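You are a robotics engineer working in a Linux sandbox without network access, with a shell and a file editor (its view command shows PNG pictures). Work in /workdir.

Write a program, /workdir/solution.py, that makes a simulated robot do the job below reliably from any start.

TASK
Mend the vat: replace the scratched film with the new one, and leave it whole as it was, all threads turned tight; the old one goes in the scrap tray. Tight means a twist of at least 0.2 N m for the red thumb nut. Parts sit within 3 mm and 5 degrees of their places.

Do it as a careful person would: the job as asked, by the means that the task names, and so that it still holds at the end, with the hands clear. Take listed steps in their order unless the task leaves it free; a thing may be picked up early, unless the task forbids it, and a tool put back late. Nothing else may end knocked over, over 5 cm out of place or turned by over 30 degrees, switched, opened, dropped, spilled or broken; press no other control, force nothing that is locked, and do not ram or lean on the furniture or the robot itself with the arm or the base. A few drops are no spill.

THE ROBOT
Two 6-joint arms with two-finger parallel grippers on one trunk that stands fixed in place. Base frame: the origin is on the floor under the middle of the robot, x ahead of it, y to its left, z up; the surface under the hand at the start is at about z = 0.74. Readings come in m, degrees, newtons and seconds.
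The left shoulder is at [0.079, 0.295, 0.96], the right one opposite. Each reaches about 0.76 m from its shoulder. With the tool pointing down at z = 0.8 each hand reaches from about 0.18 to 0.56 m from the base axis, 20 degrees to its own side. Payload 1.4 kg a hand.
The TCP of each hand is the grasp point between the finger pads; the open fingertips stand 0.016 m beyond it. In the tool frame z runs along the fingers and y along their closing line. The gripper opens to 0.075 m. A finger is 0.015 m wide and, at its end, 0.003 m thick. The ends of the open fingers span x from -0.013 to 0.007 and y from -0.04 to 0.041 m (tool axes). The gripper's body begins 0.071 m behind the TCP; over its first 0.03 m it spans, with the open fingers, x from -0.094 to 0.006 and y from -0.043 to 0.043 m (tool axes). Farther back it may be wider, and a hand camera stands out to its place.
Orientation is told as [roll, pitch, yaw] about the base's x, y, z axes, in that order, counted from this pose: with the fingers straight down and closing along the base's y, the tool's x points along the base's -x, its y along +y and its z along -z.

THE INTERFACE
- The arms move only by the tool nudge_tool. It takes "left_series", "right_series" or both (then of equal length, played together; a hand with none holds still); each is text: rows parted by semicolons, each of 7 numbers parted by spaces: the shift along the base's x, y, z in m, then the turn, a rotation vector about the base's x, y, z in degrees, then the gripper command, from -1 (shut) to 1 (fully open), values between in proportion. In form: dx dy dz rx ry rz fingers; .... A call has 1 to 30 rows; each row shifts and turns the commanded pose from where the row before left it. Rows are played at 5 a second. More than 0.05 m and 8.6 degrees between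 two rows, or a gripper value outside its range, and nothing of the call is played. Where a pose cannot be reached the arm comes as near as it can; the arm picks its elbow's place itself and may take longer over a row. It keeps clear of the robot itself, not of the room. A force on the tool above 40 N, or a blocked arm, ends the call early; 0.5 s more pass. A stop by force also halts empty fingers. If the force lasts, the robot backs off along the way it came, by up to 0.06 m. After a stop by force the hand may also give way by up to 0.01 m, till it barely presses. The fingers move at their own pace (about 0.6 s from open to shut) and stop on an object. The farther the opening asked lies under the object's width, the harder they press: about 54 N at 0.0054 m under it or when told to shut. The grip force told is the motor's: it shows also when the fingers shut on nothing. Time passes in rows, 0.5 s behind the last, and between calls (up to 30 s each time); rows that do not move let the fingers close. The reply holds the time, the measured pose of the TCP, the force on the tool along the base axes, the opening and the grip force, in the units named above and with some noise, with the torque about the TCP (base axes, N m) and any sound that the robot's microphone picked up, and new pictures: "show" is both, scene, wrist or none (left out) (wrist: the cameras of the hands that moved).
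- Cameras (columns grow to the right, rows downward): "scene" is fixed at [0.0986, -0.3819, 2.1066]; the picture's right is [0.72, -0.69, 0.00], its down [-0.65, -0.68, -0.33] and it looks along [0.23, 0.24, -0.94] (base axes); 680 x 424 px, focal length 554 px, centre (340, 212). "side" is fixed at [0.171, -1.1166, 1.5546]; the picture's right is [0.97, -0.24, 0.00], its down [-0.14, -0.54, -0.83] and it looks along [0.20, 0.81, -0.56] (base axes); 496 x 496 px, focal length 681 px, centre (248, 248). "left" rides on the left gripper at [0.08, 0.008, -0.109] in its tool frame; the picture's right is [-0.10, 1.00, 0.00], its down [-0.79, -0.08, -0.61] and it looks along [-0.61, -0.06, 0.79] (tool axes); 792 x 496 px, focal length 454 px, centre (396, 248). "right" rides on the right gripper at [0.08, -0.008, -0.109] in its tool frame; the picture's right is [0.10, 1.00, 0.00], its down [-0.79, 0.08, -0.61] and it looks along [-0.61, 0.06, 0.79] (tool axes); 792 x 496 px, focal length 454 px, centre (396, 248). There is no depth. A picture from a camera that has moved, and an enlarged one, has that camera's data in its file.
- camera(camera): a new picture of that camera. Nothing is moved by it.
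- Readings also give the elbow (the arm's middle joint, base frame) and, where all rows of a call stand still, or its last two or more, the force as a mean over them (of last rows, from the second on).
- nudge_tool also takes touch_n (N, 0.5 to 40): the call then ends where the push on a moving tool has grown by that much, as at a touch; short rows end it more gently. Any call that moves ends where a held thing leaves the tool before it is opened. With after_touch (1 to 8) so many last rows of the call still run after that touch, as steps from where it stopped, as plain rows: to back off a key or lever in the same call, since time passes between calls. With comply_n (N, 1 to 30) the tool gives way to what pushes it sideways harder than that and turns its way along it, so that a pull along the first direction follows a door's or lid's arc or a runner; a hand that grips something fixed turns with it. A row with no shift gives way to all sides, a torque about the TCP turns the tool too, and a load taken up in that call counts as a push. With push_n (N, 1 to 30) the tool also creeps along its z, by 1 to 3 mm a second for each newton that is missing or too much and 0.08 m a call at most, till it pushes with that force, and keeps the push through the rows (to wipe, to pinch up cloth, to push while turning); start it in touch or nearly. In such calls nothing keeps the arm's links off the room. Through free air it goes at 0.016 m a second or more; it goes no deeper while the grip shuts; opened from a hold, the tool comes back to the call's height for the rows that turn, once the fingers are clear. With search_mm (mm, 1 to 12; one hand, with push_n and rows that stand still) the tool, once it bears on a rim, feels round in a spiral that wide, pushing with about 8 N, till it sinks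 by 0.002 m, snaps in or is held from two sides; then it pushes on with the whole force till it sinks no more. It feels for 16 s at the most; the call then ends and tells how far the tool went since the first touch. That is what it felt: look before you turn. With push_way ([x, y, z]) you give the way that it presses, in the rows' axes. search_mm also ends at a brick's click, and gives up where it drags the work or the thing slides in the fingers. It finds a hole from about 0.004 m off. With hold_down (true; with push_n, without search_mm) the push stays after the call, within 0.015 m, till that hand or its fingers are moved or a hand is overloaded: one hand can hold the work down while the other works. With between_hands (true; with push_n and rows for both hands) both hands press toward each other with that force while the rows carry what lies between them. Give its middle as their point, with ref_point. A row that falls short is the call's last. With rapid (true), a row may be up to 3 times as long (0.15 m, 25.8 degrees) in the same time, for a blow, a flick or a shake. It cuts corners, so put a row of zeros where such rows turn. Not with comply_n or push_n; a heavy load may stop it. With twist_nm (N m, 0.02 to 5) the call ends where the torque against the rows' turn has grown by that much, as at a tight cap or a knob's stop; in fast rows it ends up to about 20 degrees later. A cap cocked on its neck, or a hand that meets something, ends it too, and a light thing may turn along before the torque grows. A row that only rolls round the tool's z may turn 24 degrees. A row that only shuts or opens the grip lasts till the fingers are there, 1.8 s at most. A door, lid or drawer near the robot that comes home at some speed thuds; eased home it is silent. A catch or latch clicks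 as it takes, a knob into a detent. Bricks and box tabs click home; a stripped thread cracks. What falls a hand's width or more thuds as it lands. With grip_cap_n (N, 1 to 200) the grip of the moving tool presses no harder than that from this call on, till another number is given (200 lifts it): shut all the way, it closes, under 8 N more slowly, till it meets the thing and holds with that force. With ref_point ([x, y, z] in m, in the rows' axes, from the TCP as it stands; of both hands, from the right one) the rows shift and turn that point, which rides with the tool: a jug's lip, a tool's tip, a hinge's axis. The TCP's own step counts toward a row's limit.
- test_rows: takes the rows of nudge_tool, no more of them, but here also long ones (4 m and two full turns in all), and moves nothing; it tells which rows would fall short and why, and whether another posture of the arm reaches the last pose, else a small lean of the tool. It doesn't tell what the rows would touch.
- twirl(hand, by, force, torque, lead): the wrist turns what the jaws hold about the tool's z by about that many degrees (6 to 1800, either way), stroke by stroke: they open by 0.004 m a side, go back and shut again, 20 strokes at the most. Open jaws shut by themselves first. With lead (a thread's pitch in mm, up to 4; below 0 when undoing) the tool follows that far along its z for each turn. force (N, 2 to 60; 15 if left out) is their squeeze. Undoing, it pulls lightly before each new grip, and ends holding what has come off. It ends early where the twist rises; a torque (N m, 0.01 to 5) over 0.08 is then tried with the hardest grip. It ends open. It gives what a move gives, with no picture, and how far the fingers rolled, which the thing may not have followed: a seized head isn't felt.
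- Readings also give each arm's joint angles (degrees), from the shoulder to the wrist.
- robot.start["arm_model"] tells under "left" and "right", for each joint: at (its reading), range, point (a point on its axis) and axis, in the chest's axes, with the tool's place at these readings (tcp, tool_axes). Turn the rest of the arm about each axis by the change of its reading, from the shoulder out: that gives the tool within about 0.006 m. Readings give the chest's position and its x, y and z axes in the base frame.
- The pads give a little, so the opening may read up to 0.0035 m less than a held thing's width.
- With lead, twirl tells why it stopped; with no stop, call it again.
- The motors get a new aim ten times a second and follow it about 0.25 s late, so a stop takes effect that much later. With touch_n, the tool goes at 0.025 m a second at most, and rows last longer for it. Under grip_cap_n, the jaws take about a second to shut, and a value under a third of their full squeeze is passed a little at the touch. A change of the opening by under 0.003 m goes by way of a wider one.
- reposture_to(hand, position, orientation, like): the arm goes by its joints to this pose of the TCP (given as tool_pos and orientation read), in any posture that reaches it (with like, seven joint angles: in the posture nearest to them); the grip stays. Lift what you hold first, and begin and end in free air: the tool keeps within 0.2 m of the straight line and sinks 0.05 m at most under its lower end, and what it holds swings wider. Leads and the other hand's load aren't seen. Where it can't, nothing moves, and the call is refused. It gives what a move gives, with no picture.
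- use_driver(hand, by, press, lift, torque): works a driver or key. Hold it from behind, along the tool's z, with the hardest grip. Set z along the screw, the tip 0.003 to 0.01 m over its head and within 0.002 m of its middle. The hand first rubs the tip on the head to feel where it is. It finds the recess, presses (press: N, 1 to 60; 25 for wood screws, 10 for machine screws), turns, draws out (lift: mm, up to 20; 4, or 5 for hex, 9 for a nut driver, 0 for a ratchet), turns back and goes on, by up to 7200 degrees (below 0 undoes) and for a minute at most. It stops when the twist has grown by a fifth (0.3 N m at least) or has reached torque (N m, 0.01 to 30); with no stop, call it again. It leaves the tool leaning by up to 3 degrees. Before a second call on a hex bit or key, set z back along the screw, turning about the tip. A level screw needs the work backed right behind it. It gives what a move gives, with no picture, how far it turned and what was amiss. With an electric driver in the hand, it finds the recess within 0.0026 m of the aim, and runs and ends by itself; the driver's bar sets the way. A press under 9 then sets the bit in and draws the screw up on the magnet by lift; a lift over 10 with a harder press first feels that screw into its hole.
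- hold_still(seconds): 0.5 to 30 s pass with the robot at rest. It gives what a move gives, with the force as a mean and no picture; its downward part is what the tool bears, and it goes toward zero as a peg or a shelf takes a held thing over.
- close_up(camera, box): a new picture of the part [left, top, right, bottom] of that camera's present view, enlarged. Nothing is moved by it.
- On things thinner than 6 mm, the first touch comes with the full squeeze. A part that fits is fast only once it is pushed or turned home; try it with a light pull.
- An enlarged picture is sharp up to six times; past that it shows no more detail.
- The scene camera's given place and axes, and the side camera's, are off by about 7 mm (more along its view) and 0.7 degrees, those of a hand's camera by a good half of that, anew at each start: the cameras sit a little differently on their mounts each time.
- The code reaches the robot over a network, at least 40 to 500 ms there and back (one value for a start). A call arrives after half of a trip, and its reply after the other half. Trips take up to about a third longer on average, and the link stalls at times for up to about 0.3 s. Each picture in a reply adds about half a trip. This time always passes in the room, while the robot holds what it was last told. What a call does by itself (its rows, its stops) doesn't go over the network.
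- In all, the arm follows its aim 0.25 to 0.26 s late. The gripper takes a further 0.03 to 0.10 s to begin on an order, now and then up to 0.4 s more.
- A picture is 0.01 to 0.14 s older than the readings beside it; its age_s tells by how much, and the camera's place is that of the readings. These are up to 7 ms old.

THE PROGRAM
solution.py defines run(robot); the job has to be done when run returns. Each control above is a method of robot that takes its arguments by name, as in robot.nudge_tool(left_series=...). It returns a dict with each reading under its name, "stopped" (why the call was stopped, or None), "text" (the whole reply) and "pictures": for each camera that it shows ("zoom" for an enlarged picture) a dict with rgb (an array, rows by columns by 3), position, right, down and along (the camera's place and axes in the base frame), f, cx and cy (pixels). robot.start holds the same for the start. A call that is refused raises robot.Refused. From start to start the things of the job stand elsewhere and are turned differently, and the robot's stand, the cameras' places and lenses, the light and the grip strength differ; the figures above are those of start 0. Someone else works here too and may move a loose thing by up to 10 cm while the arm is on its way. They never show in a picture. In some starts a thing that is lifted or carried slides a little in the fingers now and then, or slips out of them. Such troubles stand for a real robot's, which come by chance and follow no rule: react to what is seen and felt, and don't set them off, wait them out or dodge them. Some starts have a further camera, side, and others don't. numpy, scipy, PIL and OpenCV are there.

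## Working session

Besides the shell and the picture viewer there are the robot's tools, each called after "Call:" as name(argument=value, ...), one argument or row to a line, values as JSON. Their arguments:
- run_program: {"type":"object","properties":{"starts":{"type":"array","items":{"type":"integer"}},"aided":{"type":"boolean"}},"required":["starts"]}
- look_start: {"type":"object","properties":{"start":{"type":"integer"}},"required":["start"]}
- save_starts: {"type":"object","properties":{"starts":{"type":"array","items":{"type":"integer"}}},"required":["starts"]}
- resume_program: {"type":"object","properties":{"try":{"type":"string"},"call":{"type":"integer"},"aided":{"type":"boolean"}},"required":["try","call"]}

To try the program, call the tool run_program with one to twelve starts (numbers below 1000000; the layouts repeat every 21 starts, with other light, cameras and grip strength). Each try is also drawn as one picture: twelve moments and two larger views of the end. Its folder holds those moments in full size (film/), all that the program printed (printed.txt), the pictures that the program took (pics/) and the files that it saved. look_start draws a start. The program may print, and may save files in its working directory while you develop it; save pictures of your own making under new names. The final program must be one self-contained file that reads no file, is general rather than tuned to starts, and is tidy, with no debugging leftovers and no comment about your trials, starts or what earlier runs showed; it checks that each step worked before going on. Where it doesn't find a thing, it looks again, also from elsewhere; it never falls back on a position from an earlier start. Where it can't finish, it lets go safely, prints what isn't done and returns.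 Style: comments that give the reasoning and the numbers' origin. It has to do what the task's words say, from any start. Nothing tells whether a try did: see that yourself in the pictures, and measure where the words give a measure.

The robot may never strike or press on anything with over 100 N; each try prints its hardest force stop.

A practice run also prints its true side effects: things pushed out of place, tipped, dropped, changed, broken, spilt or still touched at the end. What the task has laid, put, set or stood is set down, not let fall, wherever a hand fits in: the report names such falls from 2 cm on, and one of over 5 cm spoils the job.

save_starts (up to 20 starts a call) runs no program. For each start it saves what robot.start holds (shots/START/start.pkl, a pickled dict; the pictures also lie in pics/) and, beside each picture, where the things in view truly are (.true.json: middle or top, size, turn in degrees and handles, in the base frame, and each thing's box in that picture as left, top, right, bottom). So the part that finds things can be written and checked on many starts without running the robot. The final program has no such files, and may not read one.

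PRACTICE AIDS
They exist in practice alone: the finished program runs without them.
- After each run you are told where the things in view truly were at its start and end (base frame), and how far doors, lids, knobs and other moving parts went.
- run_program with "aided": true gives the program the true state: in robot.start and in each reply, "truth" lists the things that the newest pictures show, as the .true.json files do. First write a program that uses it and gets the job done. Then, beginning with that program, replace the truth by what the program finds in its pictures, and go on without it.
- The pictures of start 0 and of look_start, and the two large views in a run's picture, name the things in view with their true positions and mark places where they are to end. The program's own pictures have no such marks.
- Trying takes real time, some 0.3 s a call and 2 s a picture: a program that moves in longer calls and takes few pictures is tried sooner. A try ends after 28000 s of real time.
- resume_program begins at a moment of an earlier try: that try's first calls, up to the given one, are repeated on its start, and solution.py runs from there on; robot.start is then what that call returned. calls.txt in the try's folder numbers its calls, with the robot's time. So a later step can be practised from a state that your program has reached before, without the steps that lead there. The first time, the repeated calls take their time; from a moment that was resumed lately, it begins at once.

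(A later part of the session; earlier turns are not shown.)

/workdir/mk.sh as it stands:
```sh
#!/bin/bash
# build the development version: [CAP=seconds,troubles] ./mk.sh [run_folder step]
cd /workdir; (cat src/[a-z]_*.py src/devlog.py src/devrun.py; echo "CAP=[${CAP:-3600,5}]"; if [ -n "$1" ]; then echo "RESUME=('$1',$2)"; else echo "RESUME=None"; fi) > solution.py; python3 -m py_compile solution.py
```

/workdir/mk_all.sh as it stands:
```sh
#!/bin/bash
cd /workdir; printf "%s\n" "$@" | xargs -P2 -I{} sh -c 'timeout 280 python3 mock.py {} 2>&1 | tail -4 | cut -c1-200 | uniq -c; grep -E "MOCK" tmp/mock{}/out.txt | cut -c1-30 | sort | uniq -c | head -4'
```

```bash
cd /workdir && cat src/e_bench.py src/f_eyes.py
```

```text
# ----------------------------------------------------------------------------
# The bench: where the things are, where there is room, and how a thing can be moved.
# ----------------------------------------------------------------------------

CELL = 4 * MM
GRID = np.stack(np.meshgrid(np.arange(0.05, 0.95, CELL), np.arange(-0.65, 0.65, CELL), TABLE), -1)[:, :, 0]
CLEARANCE = 14 * MM  # a carried thing passes this far over the others; the arm sags by a few mm
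PLAY = 14 * MM       # open fingers are this much wider than what they take
ROBOT_EDGE = (0.2, 0.42)  # x and |y| of the plate that bears the arms, plus 20 mm; it hangs low over the table
LEANS = (-32, 38)         # beyond these the gripper's body or its camera meets the table

# A nut is taken by its head alone, so that the fingers clear the tab as they turn.
# The lean gives some 45 mm more reach.
NUT_LEAN = 12
NUT_GRIP = tool_at((0, 0, NUT_COLLAR), 0, NUT_LEAN)


def tab_grip(arm):
    """How an arm holds the vat still: by the wall's tab, leaning well away from the other hand."""
    return turn(z=90 - 90 * arm.outward) @ tool_at((-107 * MM, 0, WALL - 9.5 * MM), 0, 35)


def bar_grips(name):
    """The ways to pinch a frame's bar, each with its drawback. The middle of a long bar is nearest
    to the frame's weight; a short bar is taken beside the stud, leaning away from it."""
    shape = SHAPES[name]
    depth = 15 * MM if name == "wall" else 6.5 * MM
    for side, flip in itertools.product((1, -1), (1, -1)):
        for lean in (0, 15, 30):
            z = shape.height - depth + 4 * MM * np.sin(lean * DEG)
            yield lean / 20, tool_at((0, side * (HALF_WIDTH - shape.width / 2), z), 90 - 90 * flip, lean)
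        for lean, beside in ((25, 30 * MM), (37, 35 * MM)):
            z = shape.height - depth + 4 * MM * np.sin(lean * DEG)
            yield 3 + lean / 20, tool_at((side * (HALF_LENGTH - shape.width / 2), -flip * beside, z), 90 * flip, lean)


def lowest(name, place):
    return apply(place, SHAPES[name].edges[:, :3])[:, 2].min()


def righting_lean(load):
    """The lean of the hand at which a held nut is most nearly upright."""
    return min(range(*LEANS), key=lambda lean: tilt_of(tool_at((0, 0, 0), 0, lean) @ load))


def nut_grips(arm, place):
    """The ways to pinch a loose nut across its head, the best first. One that has toppled
    is taken at one end of the hand's leans, to be set down at the other."""
    head = apply(place, (0, 0, (NUT_COLLAR + NUT_HEIGHT) / 2))
    if tilt_of(place) < 20:
        tools = [lying(*head[:2], arm.bearing(place) + swing, place[2, 3]) @ NUT_GRIP
                 for swing in (0, 30, -30, 60, -60, 90, -90)]
        return [inverse(place) @ tool for tool in tools]
    head[2] = max(head[2], lowest(NUTS[0], place) + 8 * MM)
    along = np.arctan2(place[1, 2], place[0, 2]) / DEG
    yaws = (along, along + 180) if tilt_of(place) < 160 else arm.bearing(place) + np.array([0, 45, -45, 90, -90])
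    grips = [inverse(place) @ tool_at(head, yaw, lean) @ shift(z=2 * MM) for lean in (*LEANS[::-1], 25, -20) for yaw in yaws]
    return [grip for grip in grips
            if tilt_of(tool_at((0, 0, 0), 0, righting_lean(inverse(grip))) @ inverse(grip)) < max(20, tilt_of(place) - 50)]


def backed_off(tool, distance):
    """A tool pose moved up as steeply as its open fingers allow."""
    up = np.array([0, 0, 1]) - tool[2, 1] * tool[:3, 1]
    return shift(*(distance * up / norm(up))) @ tool


def turns_of(name, most, step=10):
    """The turns worth trying for a thing: a nut is the same all round."""
    return [0] if name in NUTS else list(range(-most, most + 1, step))


def cells(points):
    return (np.asarray(points)[..., :2] - GRID[0, 0, :2]) / CELL


def footprint(name):
    """Points that cover a thing's outline and inside, in its own frame."""
    x, y = np.meshgrid(*(np.linspace(-half, half, int(half / (7 * MM)) * 2 + 1) for half in SHAPES[name].half))
    solid = (abs(x) < HALF_LENGTH + 5 * MM) | (abs(y) < TAB_HALF + 3 * MM)
    return np.c_[x[solid], y[solid], np.zeros(solid.sum())]


def drawn_out(name, place):
    """A thing's pose moved ahead till it is clear of the robot's plate."""
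    points = apply(place, footprint(name))
    return shift(ROBOT_EDGE[0] - points[abs(points[:, 1]) < ROBOT_EDGE[1], 0].min(initial=ROBOT_EDGE[0])) @ place


class Bench:
    """What is known of the things on the table."""

    def __init__(self, arms):
        self.arms = arms
        self.places = {}
        self.stack = ["base", "old film", "ring", "wall", *NUTS]  # what is on the studs
        self.table = self.clutter = None                          # masks on the GRID

    def company(self, name):
        """The things that move as one with this."""
        return self.stack if name in self.stack else [name]

    def note(self, name, place):
        if name in self.stack:
            self.places.update({part: place @ inverse(SEATS[name]) @ SEATS[part] for part in self.stack})
        else:
            self.places[name] = place

    @contextlib.contextmanager
    def supposing(self, name, place):
        before, self.places = self.places, dict(self.places)
        self.note(name, place)
        try:
            yield
        finally:
            self.places = before

    @contextlib.contextmanager
    def apart_from_stack(self, *names):
        before, self.stack = self.stack, [part for part in self.stack if part not in names]
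        try:
            yield
        finally:
            self.stack = before

    def seat(self, name):
        return self.places["base"] @ SEATS[name]

    def take_off(self, name):
        self.stack = [part for part in self.stack if part != name]

    def put_on(self, name):
        self.stack = [*self.stack, name]
        self.places[name] = self.seat(name)

    @property
    def stack_height(self):
        return sum(SHAPES[part].height for part in self.stack if part not in NUTS)

    def is_next_on_stack(self, name):
        """Whether a part that counts as loose lies on its seat, as it may after a fall."""
        return (name in SEATS and name not in self.stack and abs(SEATS[name][2, 3] - self.stack_height) < MM
                and norm((self.places[name] - self.seat(name))[:3, 3]) < 6 * MM and tilt_of(self.places[name]) < 2)

    def things(self, without=()):
        """Names, shapes and poses from the bottom up, with the bare ends of the studs."""
        found = [(0 if name == "tray" else place[2, 3], name, SHAPES[name], place)
                 for name, place in self.places.items() if name not in without]
        if "base" in self.places and "base" not in without:
            base, covered = self.places["base"], self.stack_height
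            found.append((base[2, 3] + covered - 8 * MM, "studs", studs_shape(covered), base))
        return [thing[1:] for thing in sorted(found, key=lambda thing: thing[0])]

    def scene(self, name, place):
        """All things and both hands as a scene with one thing at a pose, and its company as the group."""
        with self.supposing(name, place):
            things = self.things()
        hands = [(hand_shape(arm.opening), arm.place) for arm in self.arms]
        names = [thing[0] for thing in things]
        return [thing[1:] for thing in things] + hands, [names.index(part) for part in self.company(name)]

    def points(self, without=()):
        return np.vstack([apply(place, shape.edges[:, :3]) for _, shape, place in self.things(without)])

    def chart(self, pictures):
        """Map the table top and the clutter on it from scene pictures with the arms at different places."""
        wood, known, marked = (np.zeros(GRID.shape[:2], bool) for _ in range(3))
        for picture in pictures:
            pixels = picture.pixels(GRID)
            wood |= (sample(picture.wood.astype(np.uint8), pixels) > 0) & picture.covers(pixels)
            known |= sample(picture.draw([thing[1:] for thing in self.things()]), pixels) > 0
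            marked |= sample(picture.looks, pixels)[..., :3].max(2) > 0.6
        _, patches, sizes, _ = cv2.connectedComponentsWithStats(
            cv2.morphologyEx((wood | known).astype(np.uint8), cv2.MORPH_OPEN, np.ones((11, 11))))
        largest = cv2.findNonZero((patches == 1 + sizes[1:, cv2.CC_STAT_AREA].argmax()).astype(np.uint8))
        self.table = cv2.fillConvexPoly(np.zeros(wood.shape, np.uint8), cv2.convexHull(largest), 1)
        strange = cv2.erode(self.table & ~known, np.ones((7, 7))) & ~wood
        count, patches = cv2.connectedComponents(cv2.morphologyEx(strange, cv2.MORPH_OPEN, np.ones((3, 3))))
        # A patch with nothing dark or coloured in it is only glare on the wood.
        real = [patch for patch in range(1, count) if marked[patches == patch].mean() > 0.02]
        self.clutter = np.isin(patches, real).astype(np.uint8)
        self.table[(abs(GRID[..., :2]) < ROBOT_EDGE).all(2)] = 0

    def room(self, name, places):
        """How far a thing at each of these poses would be from all others and from the table's edge."""
        free = self.table & ~self.clutter
        for other, shape, place in self.things(self.company(name)):
            taken = [place, drawn_out(other, place)] if other == "new film" else [place]
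            outline = np.vstack([cells(apply(at, shape.edges[:, :3])) for at in taken])
            cv2.fillConvexPoly(free, cv2.convexHull(np.round(outline).astype(np.int32)), 0)
        distance = cv2.distanceTransform(free, cv2.DIST_L2, 5) * CELL
        own = footprint(name)
        return np.array([sample(distance, cells(apply(place, own))).min() for place in places])

    def lies_apart(self, name, room):
        """Whether a thing lies flat on the table with this much room round it."""
        place = self.places[name]
        return (name not in self.stack and tilt_of(place) < 1 and place[2, 3] < TABLE + 2 * MM
                and self.room(name, [place])[0] > room)

    def free_spots(self, name, yaws, drawback):
        """Poses on the bare table for a thing, the best first; elbow room counts in their favour."""
        spots = [lying(x, y, yaw) for x in np.arange(0.24, 0.66, 0.015) for y in np.arange(-0.48, 0.52, 0.015)
                 for yaw in yaws]
        ranked = [(drawback(spot) + 4 * max(0, 0.045 - room), spot)
                  for spot, room in zip(spots, self.room(name, spots)) if room > 0.014]
        return [spot for _, spot in sorted(ranked, key=lambda item: item[0])]

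    def way(self, name, start, target):
        """The poses by which a thing rises from a start, and those by which it then gets over
        a target. It is carried no higher than needed, so that it would not fall far."""
        points = self.points(self.company(name))
        out = drawn_out(name, start)
        places, heights = [drawn_out(name, place) for place in (out, *line(out, target, 0.03, 15))], []
        for place in places:
            under = (abs(apply(inverse(levelled(place)), points)[:, :2]) < SHAPES[name].half + 0.025).all(1)
            below = place[2, 3] - lowest(name, place) + (SEATS[name][2, 3] if name in self.stack else 0)
            heights.append(points[under, 2].max(initial=TABLE) + below + CLEARANCE)
        up, *across = (shift(z=max(heights[max(0, i - 1):i + 2]) - place[2, 3]) @ place for i, place in enumerate(places))
        return [shift(z=8 * MM) @ start, shift(z=8 * MM) @ out, raised(up, start[2, 3] + 8 * MM)], across

    def allows(self, arm, path, opening, points):
        """Whether an arm reaches these tool poses, clear of the things, the clutter and the table."""
        outline = np.array([(x, y, z) for x, z in ((-0.094, -0.06), (0.1, -0.092)) for y in (-0.04, 0.04)])
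        for place in path:
            corners = apply(place, outline)
            if (sample(self.clutter, cells(corners)).any() or corners[:, 2].min() < TABLE + 8 * MM
                    or hand_touches(apply(inverse(place), points), opening)):
                return False
        return arm.reaches(raised(path[0], TRAVEL_HEIGHT), *path, raised(path[-1], TRAVEL_HEIGHT))

    def plan(self, name, targets, arms=None):
        """The best arm, grip and target for taking a frame to one of these poses, or None."""
        start, options = self.places[name], []
        for number, target in enumerate(targets):
            for arm, (drawback, grip) in itertools.product(arms or self.arms, bar_grips(name)):
                ends = [start @ grip, target @ grip]
                stretch = max(arm.distance(end @ WRIST) for end in ends)
                roll = max(abs(wrapped(yaw_of(end @ DOWN) - arm.bearing(end @ WRIST))) for end in ends)
                if stretch < 0.58 and roll < 125:
                    options.append((drawback + 3 * stretch + roll / 200 + number / 10, arm, grip, number))
        points, ways = self.points(self.company(name)), {}
        for _, arm, grip, number in sorted(options, key=lambda option: option[0]):
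            target = targets[number]
            if number not in ways:
                rise, across = self.way(name, start, target)
                ways[number] = [start, rise[-1], *across[::-3][::-1], target]
            path = [place @ grip for place in ways[number]]
            if (self.allows(arm, path, SHAPES[name].width + PLAY, points)
                    and arm.can_follow(arm.route(shift(-6 * MM) @ path[0], 40) + path)):
                return arm, grip, target
        return None

    def tray_spots(self):
        """Poses for the old film in the tray, which is 30 mm larger each way."""
        tray = levelled(self.places["tray"], TABLE + TRAY_FLOOR)
        return [tray, tray @ turn(z=180)]


# ----------------------------------------------------------------------------
# Looking: the scene camera tells roughly where things are, the hand cameras exactly.
# ----------------------------------------------------------------------------

FOUND = 0.45     # a right pose has 0.6 to 0.85 of its edges in the picture, a wrong one about 0.3
EXPECTED = 0.33  # less will do for a thing that is just where it was thought
FAR_REACHES = (24, 15, 9, 5, 3, 2, 2)

# In a partial view, height and tilt trade off against position. So a thing that is known to
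# lie flat is held to that firmly: all points of an edge err alike, and would outvote it.
FLAT = slack_of(10, 0.15, 0.04, 4)
ANY_WAY = slack_of(15, 20, 12, 10)

# Views of the vat for measuring an arm: fingertips short of it and over the table, swing, lean.
VIEWS = ((0.09, 0.145, 0, 20), (0.05, 0.10, 65, 5), (0.09, 0.11, 0, 30), (0.05, 0.10, -65, 5))


def vantage(arm, place, short, height, swing, lean):
    """A tool pose in reach from which the hand's camera sees a place."""
    bearing = arm.bearing(place)
    for nearer in (0, 0.02, -0.02, 0.04, -0.04, 0.07, -0.07, 0.1, 0.15, 0.2):
        spot = lying(*place[:2, 3], bearing) @ shift(-nearer) @ turn(z=swing) @ tool_at((-short, 0, height), 0, lean)
        if arm.reaches(spot) and arm.can_follow(arm.route(shift(-8 * MM) @ spot, 25)):
            return spot
    raise Trouble(f"the {arm.side} hand gets no view of {place[:2, 3].round(2)}")


def best_of(fits):
    return max(fits, key=lambda fit: fit.merit)


def tumbles(name):
    """The ways in which a thing may have come to rest after a fall, over a spot of the table."""
    if name in NUTS:
        ways = [turn(), turn(x=180), *(turn(z=yaw) @ turn(y=90) for yaw in range(0, 360, 30))]
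        return [shift(z=NUT_RADIUS) @ way @ shift(z=-NUT_HEIGHT / 2) for way in ways]
    return [shift()] + [shift(z=0.03) @ turn(roll, pitch) for roll in (0, 15, -15, 30, -30) for pitch in (0, 13, -13)]


class Eyes:
    """Keeps the bench up to date from pictures."""

    def __init__(self, robot, bench):
        self.robot, self.bench = robot, bench
        self.first = Picture(robot.start["pictures"]["scene"])

    # --- By the scene camera

    def overview(self):
        return Picture(self.robot.camera(camera="scene")["pictures"]["scene"])

    def survey(self, *names):
        """With the arms out of the way, check where these things are, and seek those that are gone."""
        for arm in self.bench.arms:
            arm.withdraw()
        for name in names:
            if name in self.bench.places and self.confirm(name, self.bench.places[name]):
                continue
            if not any(self.confirm(name, place) for place in self.candidates(name)):
                self.seek_by_hand(name)

    def confirm(self, name, place):
        """Whether an enlarged scene picture shows a thing at about this pose."""
        reach = SHAPES[name].half + 0.03
        pixels = self.first.pixels(apply(place, box_corners((*-reach, 0), (*reach, 0.06))))
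        box = np.clip([pixels.min(0), pixels.max(0)], 0, self.first.size).astype(int)
        if (box[1] - box[0]).min() < 16:
            return False
        picture = Picture(self.robot.close_up(camera="scene", box=box.ravel().tolist())["pictures"]["zoom"])
        fit = find(picture, *self.bench.scene(name, place), slack_of(10, 0.1, 1, 5), 0.02, keep=1)
        log('confirm', self.robot.n, name, round(fit.merit, 2), fit.count, fit.place[:3, 3] * 1000, round(yaw_of(fit.place), 1), round(tilt_of(fit.place), 1))
        if fit.merit > FOUND:
            self.bench.note(name, slid(place, fit.place))
        return fit.merit > FOUND

    def candidates(self, name):
        """The three likeliest poses of a thing that lies flat anywhere on the table."""
        picture, places = self.overview(), self.bench.places
        yaw = yaw_of(places.get(name, places.get("base", turn(z=-90))))
        scene, group = self.without_twin(name, lying(0.45, 0.05, yaw))
        fits = [refine(picture, moved(scene, group, place), group, slack_of(15, 0.1, 0.1, 8), (7, 4, 2, 2))
                for place in search(picture, scene, group, 0.45, turns_of(name, 90), 10)]
        found = [levelled(fit.place) for fit in sorted(fits, key=lambda fit: -fit.merit)]
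        return [place for i, place in enumerate(found) if all(apart(place, better) > 0.015 for better in found[:i])][:3]

    def without_twin(self, name, place):
        """A scene for seeking a thing, in which what could be taken for it is masked out."""
        company = self.bench.company(name)
        with self.bench.supposing(name, place):
            twins = [other for other in self.bench.places if other not in company
                     and (other.split()[-1] == name.split()[-1] or (name in NUTS and other == "tray"))]
            return [(SHAPES[part], self.bench.places[part]) for part in company + twins], list(range(len(company)))

    # --- By the hands' cameras

    def seek_by_hand(self, name):
        """Look for a thing where it was last, where the scene camera suggests, and then all over the table."""
        last = self.bench.places.get(name)
        spots = self.candidates(name)
        if last is not None:
            spots = [spot for spot in spots[:1] if apart(spot, last) < 0.1] + [levelled(last)] + spots
        spots += [lying(x, y, yaw_of(spots[0])) for x in (0.3, 0.45, 0.6) for y in (0.4, 0.2, 0, -0.2, -0.4)]
        for spot in spots:
            arm, other = sorted(self.bench.arms, key=lambda arm: abs(arm.distance(spot) - 0.4))
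            other.withdraw()
            with contextlib.suppress(Trouble):
                self.bench.note(name, self.inspect(arm, name, spot))
                return
        raise Trouble(f"the {name} is nowhere to be seen")

    def inspect(self, arm, name, spot):
        """Find a thing that lies any way up near a spot: roughly from high up, then from two sides."""
        def tumbled(picture, around, distance, most):
            fits = [find(picture, *self.without_twin(name, levelled(around) @ way), ANY_WAY, distance,
                         turns_of(name, most), keep=2) for way in tumbles(name)]
            return sorted((fit for fit in fits if -0.02 < lowest(name, fit.place) - TABLE < 0.08),
                          key=lambda fit: -fit.merit * min(1, fit.count / 150))

        arm.travel(vantage(arm, spot, 0.04, 0.19, 0, 5), OPEN)
        rough = tumbled(arm.look(), spot, 0.12, 60)
        log('rough', self.robot.n, name, [(round(f.merit, 2), f.count, (f.place[:3, 3] * 1000).round(), round(tilt_of(f.place))) for f in rough[:1]])
        if not rough or rough[0].merit < EXPECTED:
            raise Lost(name)
        pictures = []
        for swing in (35, -35):
            arm.travel(vantage(arm, rough[0].place, 0.03, 0.1 if name in NUTS else 0.15, swing, 8), OPEN)
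            pictures.append(arm.look())
        pairs = [(fit, refine(second, *self.bench.scene(name, fit.place), 4 * fit.spread + slack_of(1, 1, 0.3, 0.3)))
                 for first, second in (pictures, pictures[::-1]) for fit in tumbled(first, rough[0].place, 0.04, 10)[:5]]
        fit = best_of([Fit(spot)] + [Fit(then.place, (fit.support + then.support) / 2, (fit.count + then.count) / 2)
                                     for fit, then in pairs])
        log('inspect', self.robot.n, name, round(fit.merit, 2), fit.count, fit.place[:3, 3] * 1000, round(yaw_of(fit.place)), round(tilt_of(fit.place)))
        snap(pictures[1], *self.bench.scene(name, fit.place), fit.place, self.robot.n, 'inspect ' + name)
        if fit.merit < FOUND:
            raise Lost(name)
        if tilt_of(fit.place) > (12 if name in NUTS else 1.5):
            return fit.place
        return levelled(fit.place, None if fit.place[2, 3] < TABLE + 3 * MM else fit.place[2, 3])

    def see(self, picture, name):
        """Measure a thing in a hand camera's picture. Tells how far it was from where it was thought."""
        name = self.bench.company(name)[0]
        place = self.bench.places[name]
        flat = tilt_of(place) < 0.1
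        scene, group = self.bench.scene(name, place)
        slack = FLAT if flat else slack_of(5, 1, 0.5, 3)
        fit = best_of([refine(picture, scene, group, slack, FAR_REACHES[1:]), find(picture, scene, group, slack, 0.025, keep=2)])
        log('see', self.robot.n, name, round(fit.merit, 2), fit.count, difference(fit.place, place) * U6)
        snap(picture, scene, group, fit.place, self.robot.n, name)
        if fit.merit < (EXPECTED if apart(fit.place, place) < 8 * MM else FOUND):
            raise Lost(name)
        self.bench.note(name, slid(place, fit.place) if flat else fit.place)
        return apart(fit.place, place)

    def see_part(self, picture, name, place, slack):
        """Measure one part of the stack by itself."""
        with self.bench.apart_from_stack(name):
            scene, group = self.bench.scene(name, place)
        fit = best_of(refine(picture, scene, group, slack, FAR_REACHES[first:]) for first in (0, 3))
        log('part', self.robot.n, name, round(fit.merit, 2), fit.count, as_step(inverse(place) @ fit.place) * U6)
        snap(picture, scene, group, fit.place, self.robot.n, name + ' part')
        if fit.merit < EXPECTED:
            raise Lost(name)
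        return fit.place

    def see_load(self, arm):
        """Measure how the carried thing sits in the fingers, as it may have slid. Gives the picture."""
        picture = arm.look()

        def fitted(load, slack, reaches):
            return refine(picture, *self.bench.scene(arm.held, arm.place @ load), slack, reaches)

        slack = slack_of(2, 0.5, 0.2, 0.1) if arm.held in NUTS else slack_of(3, 1, 2, 1.5)
        kept = best_of(fitted(arm.load, slack, FAR_REACHES[first:]) for first in (1, 3))
        slipped = best_of(fitted(shift(along) @ turn(y=swing) @ arm.load, slack_of(4, 3, 5, 1.5), FAR_REACHES)
                          for along in (0, 7 * MM, -7 * MM) for swing in (0, 7, -7, 16, -16))
        fit = slipped if slipped.merit > max(FOUND, kept.merit + 0.1) else kept
        log('load', self.robot.n, arm.held, round(kept.merit, 2), round(slipped.merit, 2), fit.count, as_step(inverse(arm.place @ arm.load) @ fit.place) * U6)
        snap(picture, *self.bench.scene(arm.held, arm.place @ arm.load), fit.place, self.robot.n, arm.held + ' load')
        if fit.merit > EXPECTED:
            arm.load = inverse(arm.place) @ fit.place
        self.bench.note(arm.held, arm.place @ arm.load)
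        return picture

    def calibrate(self, arm, level):
        """Fit an arm's errors so that the vat stays put in views from several sides, and lies
        where the scene camera has it. Level says that it is known to stand flat on the table."""
        self.survey("base")
        vat, views = levelled(self.bench.places["base"]), []
        for view in VIEWS:
            arm.travel(vantage(arm, vat, *view), OPEN)
            picture = arm.look()
            fit = find(picture, *self.bench.scene("base", vat), slack_of(20, 20, 6, 6), 0.07, (-6, 0, 6))
            log('view', self.robot.n, round(fit.merit, 2), fit.count, difference(fit.place, vat) * U6)
            snap(picture, *self.bench.scene("base", vat), fit.place, self.robot.n, 'view')
            if fit.merit < FOUND:
                raise Trouble("the vat is not where it was")
            views.append((arm.angles, inverse(arm.place) @ fit.place))
            misfit = arm.fit_errors(views, vat, scatter(1, 0.2, 0.1, 0.4) if level else scatter(1, 4, 3, 0.4))
        seen = arm.place @ views[-1][1]
        log('calib', arm.side, round(misfit, 1), 'tilt', round(tilt_of(seen), 1), arm.errors[:12] / DEG, arm.errors[12:18] * U6, arm.errors[18:] * 1000)
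        self.survey("base")
        if misfit > 3 or apart(self.bench.places["base"], vat) > 5 * MM:
            raise Trouble("the vat moved while it was being measured")
        # With one end up on a frame the vat would tilt by 2.4 degrees at least.
        self.bench.note("base", levelled(seen) if tilt_of(seen) < 1.5 else seen)
```

```bash
cd /workdir && cat src/devlog.py src/devrun.py mock.py dev.py ed.py
```

```text
import pickle as _pk, time as _time, os as _os
np.set_printoptions(precision=2,suppress=True,linewidth=200)
_LOGF=open("out.txt","w"); _QUIET=[False]
_NT=[0]; CAP=[1e9,99]
def log(*a):
    _NT[0]+=a[0]=='TROUBLE'
    if not _QUIET[0]: _LOGF.write(" ".join(" ".join(str(x) for x in a).split())+"\n"); _LOGF.flush()
U6=np.repeat([1000,1/DEG],3)
def _pack(r):
    return {**r,'pictures':{k:{**p,'rgb':cv2.imencode('.png',np.asarray(p['rgb'],'uint8'))[1]} for k,p in r.get('pictures',{}).items()}}
def _unpack(r):
    return {**r,'pictures':{k:{**p,'rgb':cv2.imdecode(p['rgb'],1)} for k,p in r.get('pictures',{}).items()}}
def readlog(d):
    f=open(d+'/log.pkl','rb'); st=_pk.load(f); L=[]
    while True:
        try: L.append(_pk.load(f))
        except Exception: return st,L
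class Logged:
    """Logs every call; with replay=(folder, n) answers the first n calls from an earlier log."""
    def __init__(s,robot,replay=None):
        s._r=robot; s.start=robot.start; s.Refused=robot.Refused; s.n=0; s.f=open('log.pkl','wb'); s.t=0; s.old=[]
        if replay:
            st,L=readlog('/workdir/runs/'+replay[0]); s.start=_unpack(st); s.old=L[:replay[1]]; _QUIET[0]=True
        s.last=s.start; _pk.dump(_pack(s.start),s.f)
    def __getattr__(s,name):
        if name.startswith('_'): raise AttributeError(name)
        def call(**k):
            t0=_time.time()
            if t0-_T0>CAP[0] or _NT[0]>=CAP[1]: raise RuntimeError('dev cap')
            if s.n<len(s.old):
                assert s.old[s.n][1]==name,(s.n,name); r=_unpack(s.old[s.n][3])
            else: _QUIET[0]=False; r=getattr(s._r,name)(**k)
            r['real']=_time.time()-t0; s.n+=1; s.last={**s.last,**r}; s.t=r.get('t',s.t)
            _pk.dump((s.n,name,k,_pack(r)),s.f); s.f.flush()
            x=[a+':'+str(v) for a,v in r.items() if not a.startswith(('left_','right_','chest','left joints','right joints')) and a not in ('text','t','truth','pictures','real') and v]
            if x: log('   !!',s.n,name,x)
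            return r
        return call
def state(L,tag=''):
    r=L.robot.last
    log(' ',L.robot.n,L.robot.t,L.side[0],tag,'miss',np.round(difference(L.place,L.goal)*U6,1),'F',r[L.side+'_wrist_force'],'tz',L.twist,'o',L.opening)
def snap(pic,scene,group,place,n,name):
    _os.makedirs('snap',exist_ok=True)
    im=np.ascontiguousarray((255*(pic.colour[...,::-1]/255.)**.7).astype('uint8'))
    _,uv,_,lk,_=expected_edges(pic,moved(scene,group,place),group)
    for u,l in zip(uv,lk): cv2.circle(im,tuple(np.round(u*8).astype(int)),8,(0,255,0) if l[0]!=l[1] else (255,255,0),-1,cv2.LINE_AA,3)
    f='snap/%04d_%s'%(n,name.replace(' ','_')); cv2.imwrite(f+'.jpg',im)
    key={id(v):k for k,v in SHAPES.items()}
    _pk.dump((pic.place,[(key.get(id(s)) or vars(s),p) for s,p in scene],group,place),open(f+'.pkl','wb'))
_ARMKEYS=('errors','measured','angles','opening','grip','aim','wanted','trim','held','load','mount')
def checkpoint(job,number,title):
    r=job.eyes.robot; log('== STEP',number,title,'call',r.n,'t',r.t,'real',round(_time.time()-_T0))
    _pk.dump(dict(n=r.n,number=number,arms=[{k:getattr(a,k) for k in _ARMKEYS} for a in job.arms],bench={k:v for k,v in vars(job.bench).items() if k!='arms'},job={k:v for k,v in vars(job).items() if k not in('arms','bench','eyes')}),open('ck%02d.pkl'%number,'wb'))
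_T0=_time.time()
def run(robot):
    import traceback
    try:
        if RESUME:
            d='/workdir/runs/'+RESUME[0]; ck=_pk.load(open(d+'/ck%02d.pkl'%RESUME[1],'rb'))
            class _R:
                start=_unpack(_pk.load(open(d+'/log.pkl','rb')))
                def __getattr__(s,k,r=robot): return getattr(r,k)
            robot=Logged(_R()); robot.n=ck['n']; job=Job(robot)
            for a,v in zip(job.arms,ck['arms']): vars(a).update(v)
            vars(job.bench).update(ck['bench']); vars(job).update(ck['job']); job.run(ck['number'])
        else:
            job=Job(Logged(robot)); job.run()
        checkpoint(job,99,'end')
    except Exception: log(traceback.format_exc()); print('CRASH')
import sys,os,glob,json,pickle,time,traceback
S=int(sys.argv[1]); os.makedirs(f'/workdir/tmp/mock{S}',exist_ok=True); os.chdir(f'/workdir/tmp/mock{S}')
for f in sorted(glob.glob('/workdir/src/[a-z]_*.py'))+['/workdir/src/devlog.py']: exec(compile(open(f).read(),f,'exec'))
cv2.setNumThreads(1)
if not os.environ.get('SNAP'): snap=lambda *a:None; _pack=lambda r:{}
rng=np.random.default_rng(S)
def load(f):
    p=json.load(open(f+'.json')); p['rgb']=cv2.imread(f+'.png')[...,::-1].copy(); return p
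def truth(st):
    t=json.load(open(f'/workdir/shots/{st%21}/pics/000_scene.true.json'))['things']
    n=sorted([np.array(x['centre']) for x in t if x['name']=='red thumb nut'],key=lambda p:-p[1]); c=(n[0]+n[1])/2
    f=[x for x in t if x['name']=='new film'][0]; tr=[x for x in t if x['name']=='scrap tray' and 'top' in x][0]
    O=lying(c[0],c[1],np.degrees(np.arctan2(*(n[1]-n[0])[1::-1])))
    return {**{k:O@v for k,v in SEATS.items()},'new film':lying(*f['centre'][:2],f['yaw']),'tray':lying(*tr['top'][:2],tr['yaw'])}
COL=np.array([(150,128,90),(40,38,36),(30,70,150),(170,35,28),(205,205,200),(60,60,60),(0,0,0),(0,0,0)],float)
class Mock:
    class Refused(Exception): pass
    def __init__(s):
        s.start=pickle.load(open(f'/workdir/shots/{S%21}/start.pkl','rb')); s.P=truth(S); s.t=0; s.tests=0
        runs={int(d.split('start')[1])%21:d for d in glob.glob('/workdir/runs/01[78]_start*')}
        like=S%21 if S%21 in runs else {12:9,14:9,15:9,19:9,16:2,18:3,20:8}[S%21]
        s.cam=load(runs[like]+'/pics/004_scene'); v=Picture(s.cam)
        m=cv2.dilate(v.draw([(SHAPES[k],p) for k,p in truth(like).items()]),np.ones((27,27)))>0
        m&=cv2.dilate((cv2.morphologyEx(v.wood.astype('uint8'),cv2.MORPH_OPEN,np.ones((5,5)))),np.ones((1,1)))==0
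        n,lab,st,_=cv2.connectedComponentsWithStats(cv2.morphologyEx(v.wood.astype('uint8'),cv2.MORPH_OPEN,np.ones((9,9))))
        hull=cv2.fillConvexPoly(np.zeros(m.shape,'uint8'),cv2.convexHull(cv2.findNonZero((lab==1+st[1:,4].argmax()).astype('uint8'))),1)>0
        s.woodc=np.median(s.cam['rgb'][v.wood],0); s.cam['rgb'][(cv2.dilate(m.astype('uint8'),np.ones((5,5)))>0)&hull]=s.woodc
        s.A={}
        for side in('left','right'):
            a=Linkage(s.start,side); sc=ERROR_SCATTER.copy(); sc[12:14]=.003; a.errors=USUAL_ERRORS+sc*rng.normal(size=21)*.7
            a.q=a.rest.copy(); a.aim=a.tool.copy(); a.o=.075; a.held=None; a.mount=inverse(a.tool)@Picture(s.start['pictures'][side]).place; a.tz=0; s.A[side]=a
        s.und={k:0. for k in NUTS}; s.on=['base','old film','ring','wall']
        s.start={**s.start,'pictures':{k:s.pic(k) for k in('scene','left','right')}}
    def T(s,a): return a.actual(a.q)[0]
    def pic(s,name,box=None):
        if name=='scene':
            d=dict(s.cam); bg=d['rgb'].astype(float); place=from_axes(d['right'],d['down'],d['along'],d['position'])
            if box:
                k=min(680/(box[2]-box[0]),424/(box[3]-box[1])); x0=(box[0]+box[2])/2-340/k; y0=(box[1]+box[3])/2-212/k
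                bg=cv2.warpAffine(bg,np.array([[k,0,-k*x0],[0,k,-k*y0]]),(680,424)); d.update(f=d['f']*k,cx=(d['cx']-x0)*k,cy=(d['cy']-y0)*k)
        else:
            a=s.A[name]; place=s.T(a)@a.mount; t=a.as_read(a.q)[0]@a.mount; bg=np.zeros((496,792,3))+COL[0]
            d=dict(f=454,cx=396,cy=248,right=t[:3,0],down=t[:3,1],along=t[:3,2],position=t[:3,3])
        c=Camera(place,d['f'],(d['cx']-.5,d['cy']-.5),bg.shape[1::-1])
        sc=[(SHAPES[k],p) for k,p in sorted(s.P.items(),key=lambda x:0 if x[0]=='tray' else x[1][2,3])]+[(hand_shape(a.o),s.T(a)) for a in s.A.values()]
        L=c.draw(sc,2)%8; im=cv2.resize(bg.astype('uint8'),None,fx=2,fy=2); im[L>0]=COL[L[L>0]]
        d['rgb']=cv2.resize(im,None,fx=.5,fy=.5,interpolation=cv2.INTER_AREA); return d
    def reply(s,stopped=None):
        r={'stopped':stopped,'text':'','t':round(s.t,1)}
        for k,a in s.A.items():
            T=a.as_read(a.q)[0]
            r.update({k+'_tool_pos':T[:3,3],k+'_orientation':Rotation.from_matrix((T@DOWN)[:3,:3]).as_euler('xyz',degrees=True),k+'_joint angles':np.insert(a.q/DEG,2,0),k+'_opening':round(a.o,4),k+'_ft_torque':[0,0,a.tz],k+'_wrist_force':[0,0,0]})
        return r
    def camera(s,camera): s.t+=.3; return {'pictures':{camera:s.pic(camera)}}
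    def close_up(s,camera,box): return {'pictures':{'zoom':s.pic(camera,box)}}
    def hold_still(s,seconds): s.t+=seconds+.7; return s.reply()
    def reposture_to(s,hand,position,orientation,like): s.t+=1; return s.reply()
    def blocked(s,a,T):
        pts=np.vstack([box_corners((-.094,-.045,-.16),(.01,.045,-.06)),box_corners((.05,-.025,-.14),(.1,.025,-.095)),[(0,0,0)]]); p=apply(T,pts)
        if ((p[:,0]<.125)&(abs(p[:,1])<.42)&(p[:,2]<.93)).any(): return 'body'
        for b in s.A.values():
            if b is not a and norm(p[:,None]-apply(b.as_read(b.q)[0],pts),axis=2).min()<.035: return 'other arm'
    def test_rows(s,**k):
        s.tests+=1
        (key,txt),=k.items(); side=key[:-7]; a=s.A[side]; T=a.aim; assert txt.count(';')<30
        for row in txt.split(';'):
            v=np.array(row.split(),float); T=advanced(T,np.r_[v[:3],v[3:6]*DEG])
            if s.blocked(a,T): return {side+' hand would fall short':s.blocked(a,T)}
        return {}
    def nudge_tool(s,rapid=False,twist_nm=None,grip_cap_n=None,touch_n=None,**k):
        (key,txt),=k.items(); a=s.A[key[:-7]]; s.t+=.7; assert txt.count(';')<30
        for row in txt.split(';'):
            v=np.array(row.split(),float); s.t+=.2; assert norm(v[:3])<=.05*(1+2*rapid) and norm(v[3:6])<=8.6*(1+2*rapid) and abs(v[6])<=1
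            a.aim=advanced(a.aim,np.r_[v[:3],v[3:6]*DEG]); c=a.solve(a.aim,a.q,a.as_read); T0=s.T(a)
            if s.blocked(a,a.aim): log('MOCK BLOCKED',s.blocked(a,a.aim))
            if a.held and not a.fixed: c=c-(6.7 if s.whole(a.held) else WEIGHTS[a.held])*a.levers(c,a.load[:3,3])/STIFFNESS
            q=np.clip(a.q,c-FRICTION_LAG,c+FRICTION_LAG); a.q=q+(abs(q-a.q)>1e-4)*rng.normal(size=6)*.05*DEG
            s.physics(a,T0,min(.075,.038*(v[6]+1)))
            if twist_nm and a.tz>twist_nm: a.aim=a.as_read(a.q)[0]; return s.reply('the torque grew')
        return s.reply()
    def physics(s,a,T0,want):
        T=s.T(a); a.tz=0; B=s.P['base']
        if a.held and want>a.o:
            n=a.held; a.held=None
            if n not in NUTS or s.und[n] is None:
                z=s.floor(n,s.P[n]) if not (n=='wall' and a.fixed) else s.P[n][2,3]
                if s.P[n][2,3]-z>.004: log('MOCK DROP',n,s.P[n][2,3]-z)
                s.put(n,levelled(s.P[n],z))
                if n not in NUTS and n not in s.on and apart(s.P[n],B)<.003: s.on.append(n)
        if not a.held:
            if want<a.o:
                for n in sorted(s.P,key=lambda n:n!='wall'):
                    p=apply(inverse(T)@s.P[n],SHAPES[n].edges[:,:3]); p=p[(abs(p[:,0]+2)<.0)|((p[:,0]>-.012)&(p[:,0]<.007)&(p[:,2]<.014)&(p[:,2]>-.01)&(abs(p[:,1])<a.o/2))]
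                    if len(p) and want<.005:
                        w=np.ptp(p[:,1]); a.held=n; a.o=max(w,.0097); a.fixed=n=='wall' and w>.02
                        a.load=shift(y=-(p[:,1].max()+p[:,1].min())/2)@inverse(T)@s.P[n]; break
            if not a.held: a.o=want
        for n in s.P:
            if n!=a.held and not (a.held and a.fixed) and hand_touches(apply(inverse(T@shift(z=-.002))@s.P[n],SHAPES[n].edges[:,:3]),a.o+.002): log('MOCK NEAR',n)
        n=a.held
        if not n or a.fixed: return
        P=T@a.load; up=0
        if n in NUTS:
            d=wrapped(yaw_of(T@DOWN)-yaw_of(T0@DOWN))/360; seat=B@SEATS[n]
            if s.und[n] is None and apart(P,seat)<.002 and P[2,3]<seat[2,3]+.0065 and d<-.005: s.und[n]=6.
            if s.und[n] is not None and s.und[n]>6.1 and P[2,3]>seat[2,3]+.0095: s.und[n]=None
            if s.und[n] is not None:
                u=s.und[n]+d; a.tz=.6 if u<.002 and d<.002 else .25 if u<.05 and d<0 else 0; s.und[n]=u=min(max(u,0),6.5); s.P[n]=seat@shift(z=u*.001)
                up=s.P[n][2,3]-P[2,3]
                if u>6.1: up=max(up,0)
                if apart(P,seat)>.004: log('MOCK OFFAXIS',apart(P,seat))
                a.q=a.solve(shift(z=up)@T,a.q,a.actual); return
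        if n in s.on and not s.whole(n) and P[2,3]>B[2,3]+STUD_TOP-(.02 if n=='wall' else 0): s.on.remove(n)
        if n in s.on and not s.whole(n):
            e=difference(B,P)*(1,1,0,0,0,1); P=advanced(P,e)
            if norm(e[:2])>.005: log('MOCK DRAG',n,e*U6)
        P=raised(P,s.floor(n,P)); s.put(n,P); a.q=a.solve(P@inverse(a.load),a.q,a.actual)
    def whole(s,n): return n=='wall' and any(u is not None for u in s.und.values())
    def put(s,n,P):
        if s.whole(n):
            M=P@inverse(s.P[n])
            for k in s.on+[k for k in NUTS if s.und[k] is not None]: s.P[k]=M@s.P[k]
        else: s.P[n]=P
    def floor(s,n,P):
        B=s.P['base']
        if s.whole(n): return TABLE+.03
        if n in s.on: return (B@SEATS[n])[2,3]
        if n in NUTS:
            d=apart(P,B@SEATS[n]); return TABLE+(.064 if d<.0015 or (d<.005 and s.P[n][2,3]<TABLE+.066) else .067 if d<.016 else 0)
        if apart(P,B)<.015:
            if max(apart(P@shift(x),B@shift(x)) for x in(-.102,.102))<.001 and P[2,3]<B[2,3]+STUD_TOP-(.02 if n=='wall' else 0): s.on.append(n); return s.floor(n,P)
            return B[2,3]+STUD_TOP-(.02 if n=='wall' else 0)
        if n=='ring' and apart(P,s.P['wall'])<.02: return TABLE+WALL
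        return TABLE+(.004 if apart(P,s.P['tray'])<.015 else 0)
m=Mock(); home=m.P['base'].copy(); t0=time.time()
try: Job(Logged(m)).run()
except Exception: traceback.print_exc()
print(S,'t',round(m.t),'cpu',round(time.time()-t0),'tests',m.tests,m.on,m.und,'home',np.round(difference(m.P['base'],home)*U6)[[0,1,5]],'tray',round(apart(m.P['old film'],m.P['tray'])*1000))
import glob,json,pickle,time,sys,os
for _f in sorted(glob.glob('/workdir/src/[a-z]_*.py')): exec(compile(open(_f).read(),_f,'exec'))
from montage import montage
np.set_printoptions(precision=2,suppress=True,linewidth=170)
def load(f):
    f=f[:-4] if f.endswith('.png') else f
    p=json.load(open(f+'.json')); p['rgb']=cv2.imread(f+'.png')[...,::-1].copy(); return p
def overlay(pic,scene,group,place=None,K=2,im=None,col=(0,255,0),crop=False):
    if im is None: im=cv2.resize((255*(pic.colour[...,::-1]/255.)**.7).astype('uint8'),None,fx=K,fy=K,interpolation=cv2.INTER_CUBIC)
    if place is not None: scene=moved(scene,group,place)
    _,uv,_,lk,_=expected_edges(pic,scene,group)
    for u,l in zip(uv,lk): cv2.circle(im,tuple(np.round(((u+.5)*K-.5)*8).astype(int)),8,col if l[0]!=l[1] else (255,255,0),-1,cv2.LINE_AA,3)
    if crop and len(uv):
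        a=np.maximum(uv.min(0)*K-20,0).astype(int);b=(uv.max(0)*K+20).astype(int); im=im[a[1]:b[1],a[0]:b[0]]
    return im
def vat_scene(O):
    return [(SHAPES['base'],O),(SHAPES['old film'],O@shift(z=.01)),(SHAPES['ring'],O@shift(z=.02)),(SHAPES['wall'],O@shift(z=.03)),(NUT,O@shift(.102,0,.058)),(NUT,O@shift(-.102,0,.058))]
def truth(st):
    t=json.load(open(f'/workdir/shots/{st%21}/pics/000_scene.true.json'))['things']
    n=[np.array(x['centre']) for x in t if x['name']=='red thumb nut']; c=(n[0]+n[1])/2
    f=[x for x in t if x['name']=='new film'][0]; tr=[x for x in t if x['name']=='scrap tray' and 'top' in x][0]
    return {'base':lying(c[0],c[1],np.degrees(np.arctan2(*(n[1]-n[0])[1::-1]))),'new film':lying(*f['centre'][:2],f['yaw']),'tray':lying(*tr['top'][:2],tr['yaw'])}
MNT={'left':from_axes([-.0975,.99523,0],[-.7870,-.0771,-.61215],[-.6092,-.0597,.79075],[.08,.0079,-.109]),'right':from_axes([.0975,.99523,0],[-.7870,.0771,-.61215],[-.6092,.0597,.79075],[.08,-.0079,-.109])}
_cwd=os.getcwd(); os.chdir('/workdir/tmp'); exec(open('/workdir/src/devlog.py').read()); os.chdir(_cwd)
log=print
import functools as _ft
@_ft.lru_cache(4)
def _lg(run): 
    st,L=readlog(run); return {x[0]:x for x in L}
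def snapload(f):
    """picture, scene, group, fitted place of a snap"""
    f=f[:-4]+'.pkl'; run=f.split('/snap/')[0]; n=int(f.split('/snap/')[1][:4])
    place,sc,group,fit=pickle.load(open(f,'rb'))
    pic=Picture(list(_unpack(_lg(run)[n][3])['pictures'].values())[0]); pic.place=place
    def sh(s):
        if isinstance(s,str): return SHAPES[s]
        o=Shape(0); vars(o).update(s); return o
    return pic,[(sh(s),p) for s,p in sc],group,fit
def grid(ims,cols,w,h,out='/workdir/tmp/m.png',names=None):
    o=[]
    for i,im in enumerate(ims):
        k=min(w/im.shape[1],h/im.shape[0]); im=cv2.resize(im,None,fx=k,fy=k,interpolation=cv2.INTER_AREA if k<1 else cv2.INTER_CUBIC)[:h,:w]
        c=np.zeros((h,w,3),'uint8'); c[:im.shape[0],:im.shape[1]]=im
        if names: cv2.putText(c,names[i],(2,14),0,.5,(0,0,0),3); cv2.putText(c,names[i],(2,14),0,.5,(255,255,255))
        o.append(c)
    while len(o)%cols: o.append(np.zeros((h,w,3),'uint8'))
    cv2.imwrite(out,np.vstack([np.hstack(o[i:i+cols]) for i in range(0,len(o),cols)]))
def show(fs,cols=3,w=440,h=276):
    grid([cv2.imread(f) for f in fs],cols,w,h,names=[f.split('_start')[-1].replace('/snap/',' ').replace('/pics/',' ')[:-4] for f in fs])
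TN={'base':'vat bottom frame','new film':'new film','old film':'scratched film','ring':'sealing ring','wall':'vat wall'}
def tru(r,name):
    for x in r.get('truth',[]):
        if x['name']==TN[name] and 'centre' in x: return x
def sub(f,a,b,n=1):
    import glob
    f=glob.glob('/workdir/src/'+f+'*.py')[0] if '/' not in f and '.' not in f else f
    s=open(f).read(); assert s.count(a)==n,(f,a,s.count(a)); open(f,'w').write(s.replace(a,b))
def between(f,a,b,new):
    import glob
    f=glob.glob('/workdir/src/'+f+'*.py')[0]
    s=open(f).read(); i=s.index(a); j=s.index(b,i); open(f,'w').write(s[:i]+new+s[j:])
```

```bash
cd /workdir && grep -nE "MOCK|STEP|TROUBLE" tmp/mock13/out.txt | cut -c1-100 | sed 's/^[0-9]*://' | uniq -c | head -50; grep -n -B6 -m1 "MOCK BLOCKED" tmp/mock13/out.txt | cut -c1-160
```

```text
      1 == STEP 0 find the things call 0 t 0 real 0
      1 == STEP 1 bring the vat in reach of both hands call 31 t 40.3 real 7
      2 MOCK NEAR wall
      1 == STEP 2 measure the left arm call 49 t 63.2 real 9
      1 == STEP 3 measure the right arm call 73 t 103.5 real 12
      1 == STEP 4 take off the left nut call 93 t 132.6 real 15
     23 MOCK BLOCKED other arm
      1 == STEP 5 take off the right nut call 158 t 269.5 real 18
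      1 == STEP 6 take off the wall call 225 t 414.3 real 21
      1 == STEP 7 take off the sealing ring call 247 t 460.6 real 24
      1 == STEP 8 put the old film in the tray call 268 t 500.4 real 27
      8 MOCK NEAR old film
      1 == STEP 9 put on the new film call 290 t 539.6 real 30
      1 == STEP 10 put on the sealing ring call 316 t 586.4 real 32
      1 == STEP 11 put on the wall call 340 t 630.5 real 34
      1 == STEP 12 screw the left nut tight call 364 t 675.8 real 37
     22 MOCK BLOCKED other arm
      1 == STEP 13 screw the right nut tight call 436 t 826.3 real 42
      1 == STEP 14 put the vat back call 507 t 975.4 real 46
      1 MOCK NEAR ring
      1 MOCK NEAR wall
      1 == STEP 15 check the result call 528 t 1016.3 real 47
44-settle 0 [-0.44 -0.31 -0.63 -0.1 0. -0.04] trim [0. 0. 0. 0. 0. 0.]
45-99 144.9 r took wall miss [-0.4 -0.3 -0.6 -0.1 0. -0. ] F [0, 0, 0] tz 0 o 0.0274
46-see 103 base 0.94 1010 [ 0.04 0.28 0.15 -0.03 0.01 0.04]
47-part 103 left nut 0.83 190 [ 0.01 0.05 -0.01 0. -0. -0. ]
48-settle 0 [ 0.17 0.06 -0.56 0.15 -0.07 -0.22] trim [0. 0. 0. 0. 0. 0.]
49-105 155.9 l open miss [ 0.9 0.4 0.5 -0. -0.1 0. ] F [0, 0, 0] tz 0 o 0.0365
50:MOCK BLOCKED other arm
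```

```bash
cd /workdir && CAP=4500,6 ./mk.sh && (nohup ./mk_all.sh 0 1 3 4 5 6 7 8 9 10 11 12 14 15 16 17 18 19 20 > tmp/mockall.txt 2>&1 &) ; sleep 420; cat tmp/mockall.txt | grep -v NEAR | head -60
```

```text
      1 The vat is mended.
      1 0 t 1037 cpu 48 tests 34 ['base', 'new film', 'ring', 'wall'] {'left nut': np.float64(0.0), 'right nut': np.float64(3.745670880961585e-05)} home [-34.  15.   0.] tray 0
      1 The vat is mended.
      1 1 t 1035 cpu 48 tests 40 ['base', 'new film', 'ring', 'wall'] {'left nut': np.float64(0.0), 'right nut': np.float64(6.509400972747573e-05)} home [-21.  11.   0.] tray 4
      1 The vat is mended.
      1 4 t 1049 cpu 47 tests 34 ['base', 'new film', 'ring', 'wall'] {'left nut': np.float64(1.1118736744543236e-05), 'right nut': np.float64(0.00015256410496367797)} home [-23.   4.   1.] tray 0
      1 The vat is mended.
      1 3 t 1034 cpu 47 tests 34 ['base', 'new film', 'ring', 'wall'] {'left nut': np.float64(1.3487463132359304e-05), 'right nut': np.float64(0.0)} home [-14.  -2.   0.] tray 2
      1 The vat is mended.
      1 5 t 1033 cpu 49 tests 36 ['base', 'new film', 'ring', 'wall'] {'left nut': np.float64(0.0), 'right nut': np.float64(0.0)} home [-17.  -3.   0.] tray 4
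      1 The vat is mended.
      1 6 t 1050 cpu 50 tests 34 ['base', 'new film', 'ring', 'wall'] {'left nut': np.float64(3.4878227082420685e-05), 'right nut': np.float64(0.0)} home [-14.   3.   0.] tray 1
      1 MOCK DRAG old film [ 3.58 3.64
      1 The vat is mended.
      1 7 t 1046 cpu 49 tests 34 ['base', 'new film', 'ring', 'wall'] {'left nut': np.float64(0.0), 'right nut': np.float64(5.187625244139503e-06)} home [-18.  -1.   0.] tray 2
      1 The vat is mended.
      1 8 t 1084 cpu 51 tests 38 ['base', 'new film', 'ring', 'wall'] {'left nut': np.float64(0.0), 'right nut': np.float64(0.0)} home [-14.  -3.   0.] tray 1
      1 MOCK DRAG old film [ 3.27 3.96
      1 The vat is mended.
      1 9 t 1008 cpu 47 tests 36 ['base', 'new film', 'ring', 'wall'] {'left nut': np.float64(0.0), 'right nut': np.float64(2.9873410831982027e-05)} home [-0. -0.  0.] tray 2
      1 MOCK DRAG old film [ 3.63 4.9 
      1 The vat is mended.
      1 10 t 1023 cpu 51 tests 40 ['base', 'new film', 'ring', 'wall'] {'left nut': np.float64(0.0), 'right nut': np.float64(0.0)} home [-7. 10.  0.] tray 5
      1 MOCK BLOCKED other arm
      1 MOCK DRAG wall [ 5.31 -4.17 -0
      1 The vat is mended.
      1 11 t 1034 cpu 51 tests 34 ['base', 'new film', 'ring', 'wall'] {'left nut': np.float64(3.980761925327493e-06), 'right nut': np.float64(0.0)} home [-21.   3.   0.] tray 1
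      1 Could not find the things this time: the vat is not where it was.
      1 The vat is mended.
      1 12 t 1063 cpu 52 tests 35 ['base', 'new film', 'ring', 'wall'] {'left nut': np.float64(0.0), 'right nut': np.float64(6.677136107716327e-05)} home [-22.  10.   0.] tray 1
      1 The vat is mended.
      1 14 t 970 cpu 41 tests 33 ['base', 'new film', 'ring', 'wall'] {'left nut': np.float64(0.0), 'right nut': np.float64(9.047184747146275e-06)} home [-0.  0.  0.] tray 4
      4 MOCK BLOCKED other arm
      1 The vat is mended.
      1 15 t 982 cpu 42 tests 32 ['base', 'new film', 'ring', 'wall'] {'left nut': np.float64(0.0), 'right nut': np.float64(0.0)} home [ 0. -0.  0.] tray 1
      1 The vat is mended.
      1 16 t 1045 cpu 49 tests 34 ['base', 'new film', 'ring', 'wall'] {'left nut': np.float64(0.0), 'right nut': np.float64(3.2531737044649844e-05)} home [-23.  10.   0.] tray 1
      1 The vat is mended.
      1 17 t 1042 cpu 50 tests 34 ['base', 'new film', 'ring', 'wall'] {'left nut': np.float64(0.000196750607048478), 'right nut': np.float64(0.0)} home [-19.  17.   0.] tray 2
```

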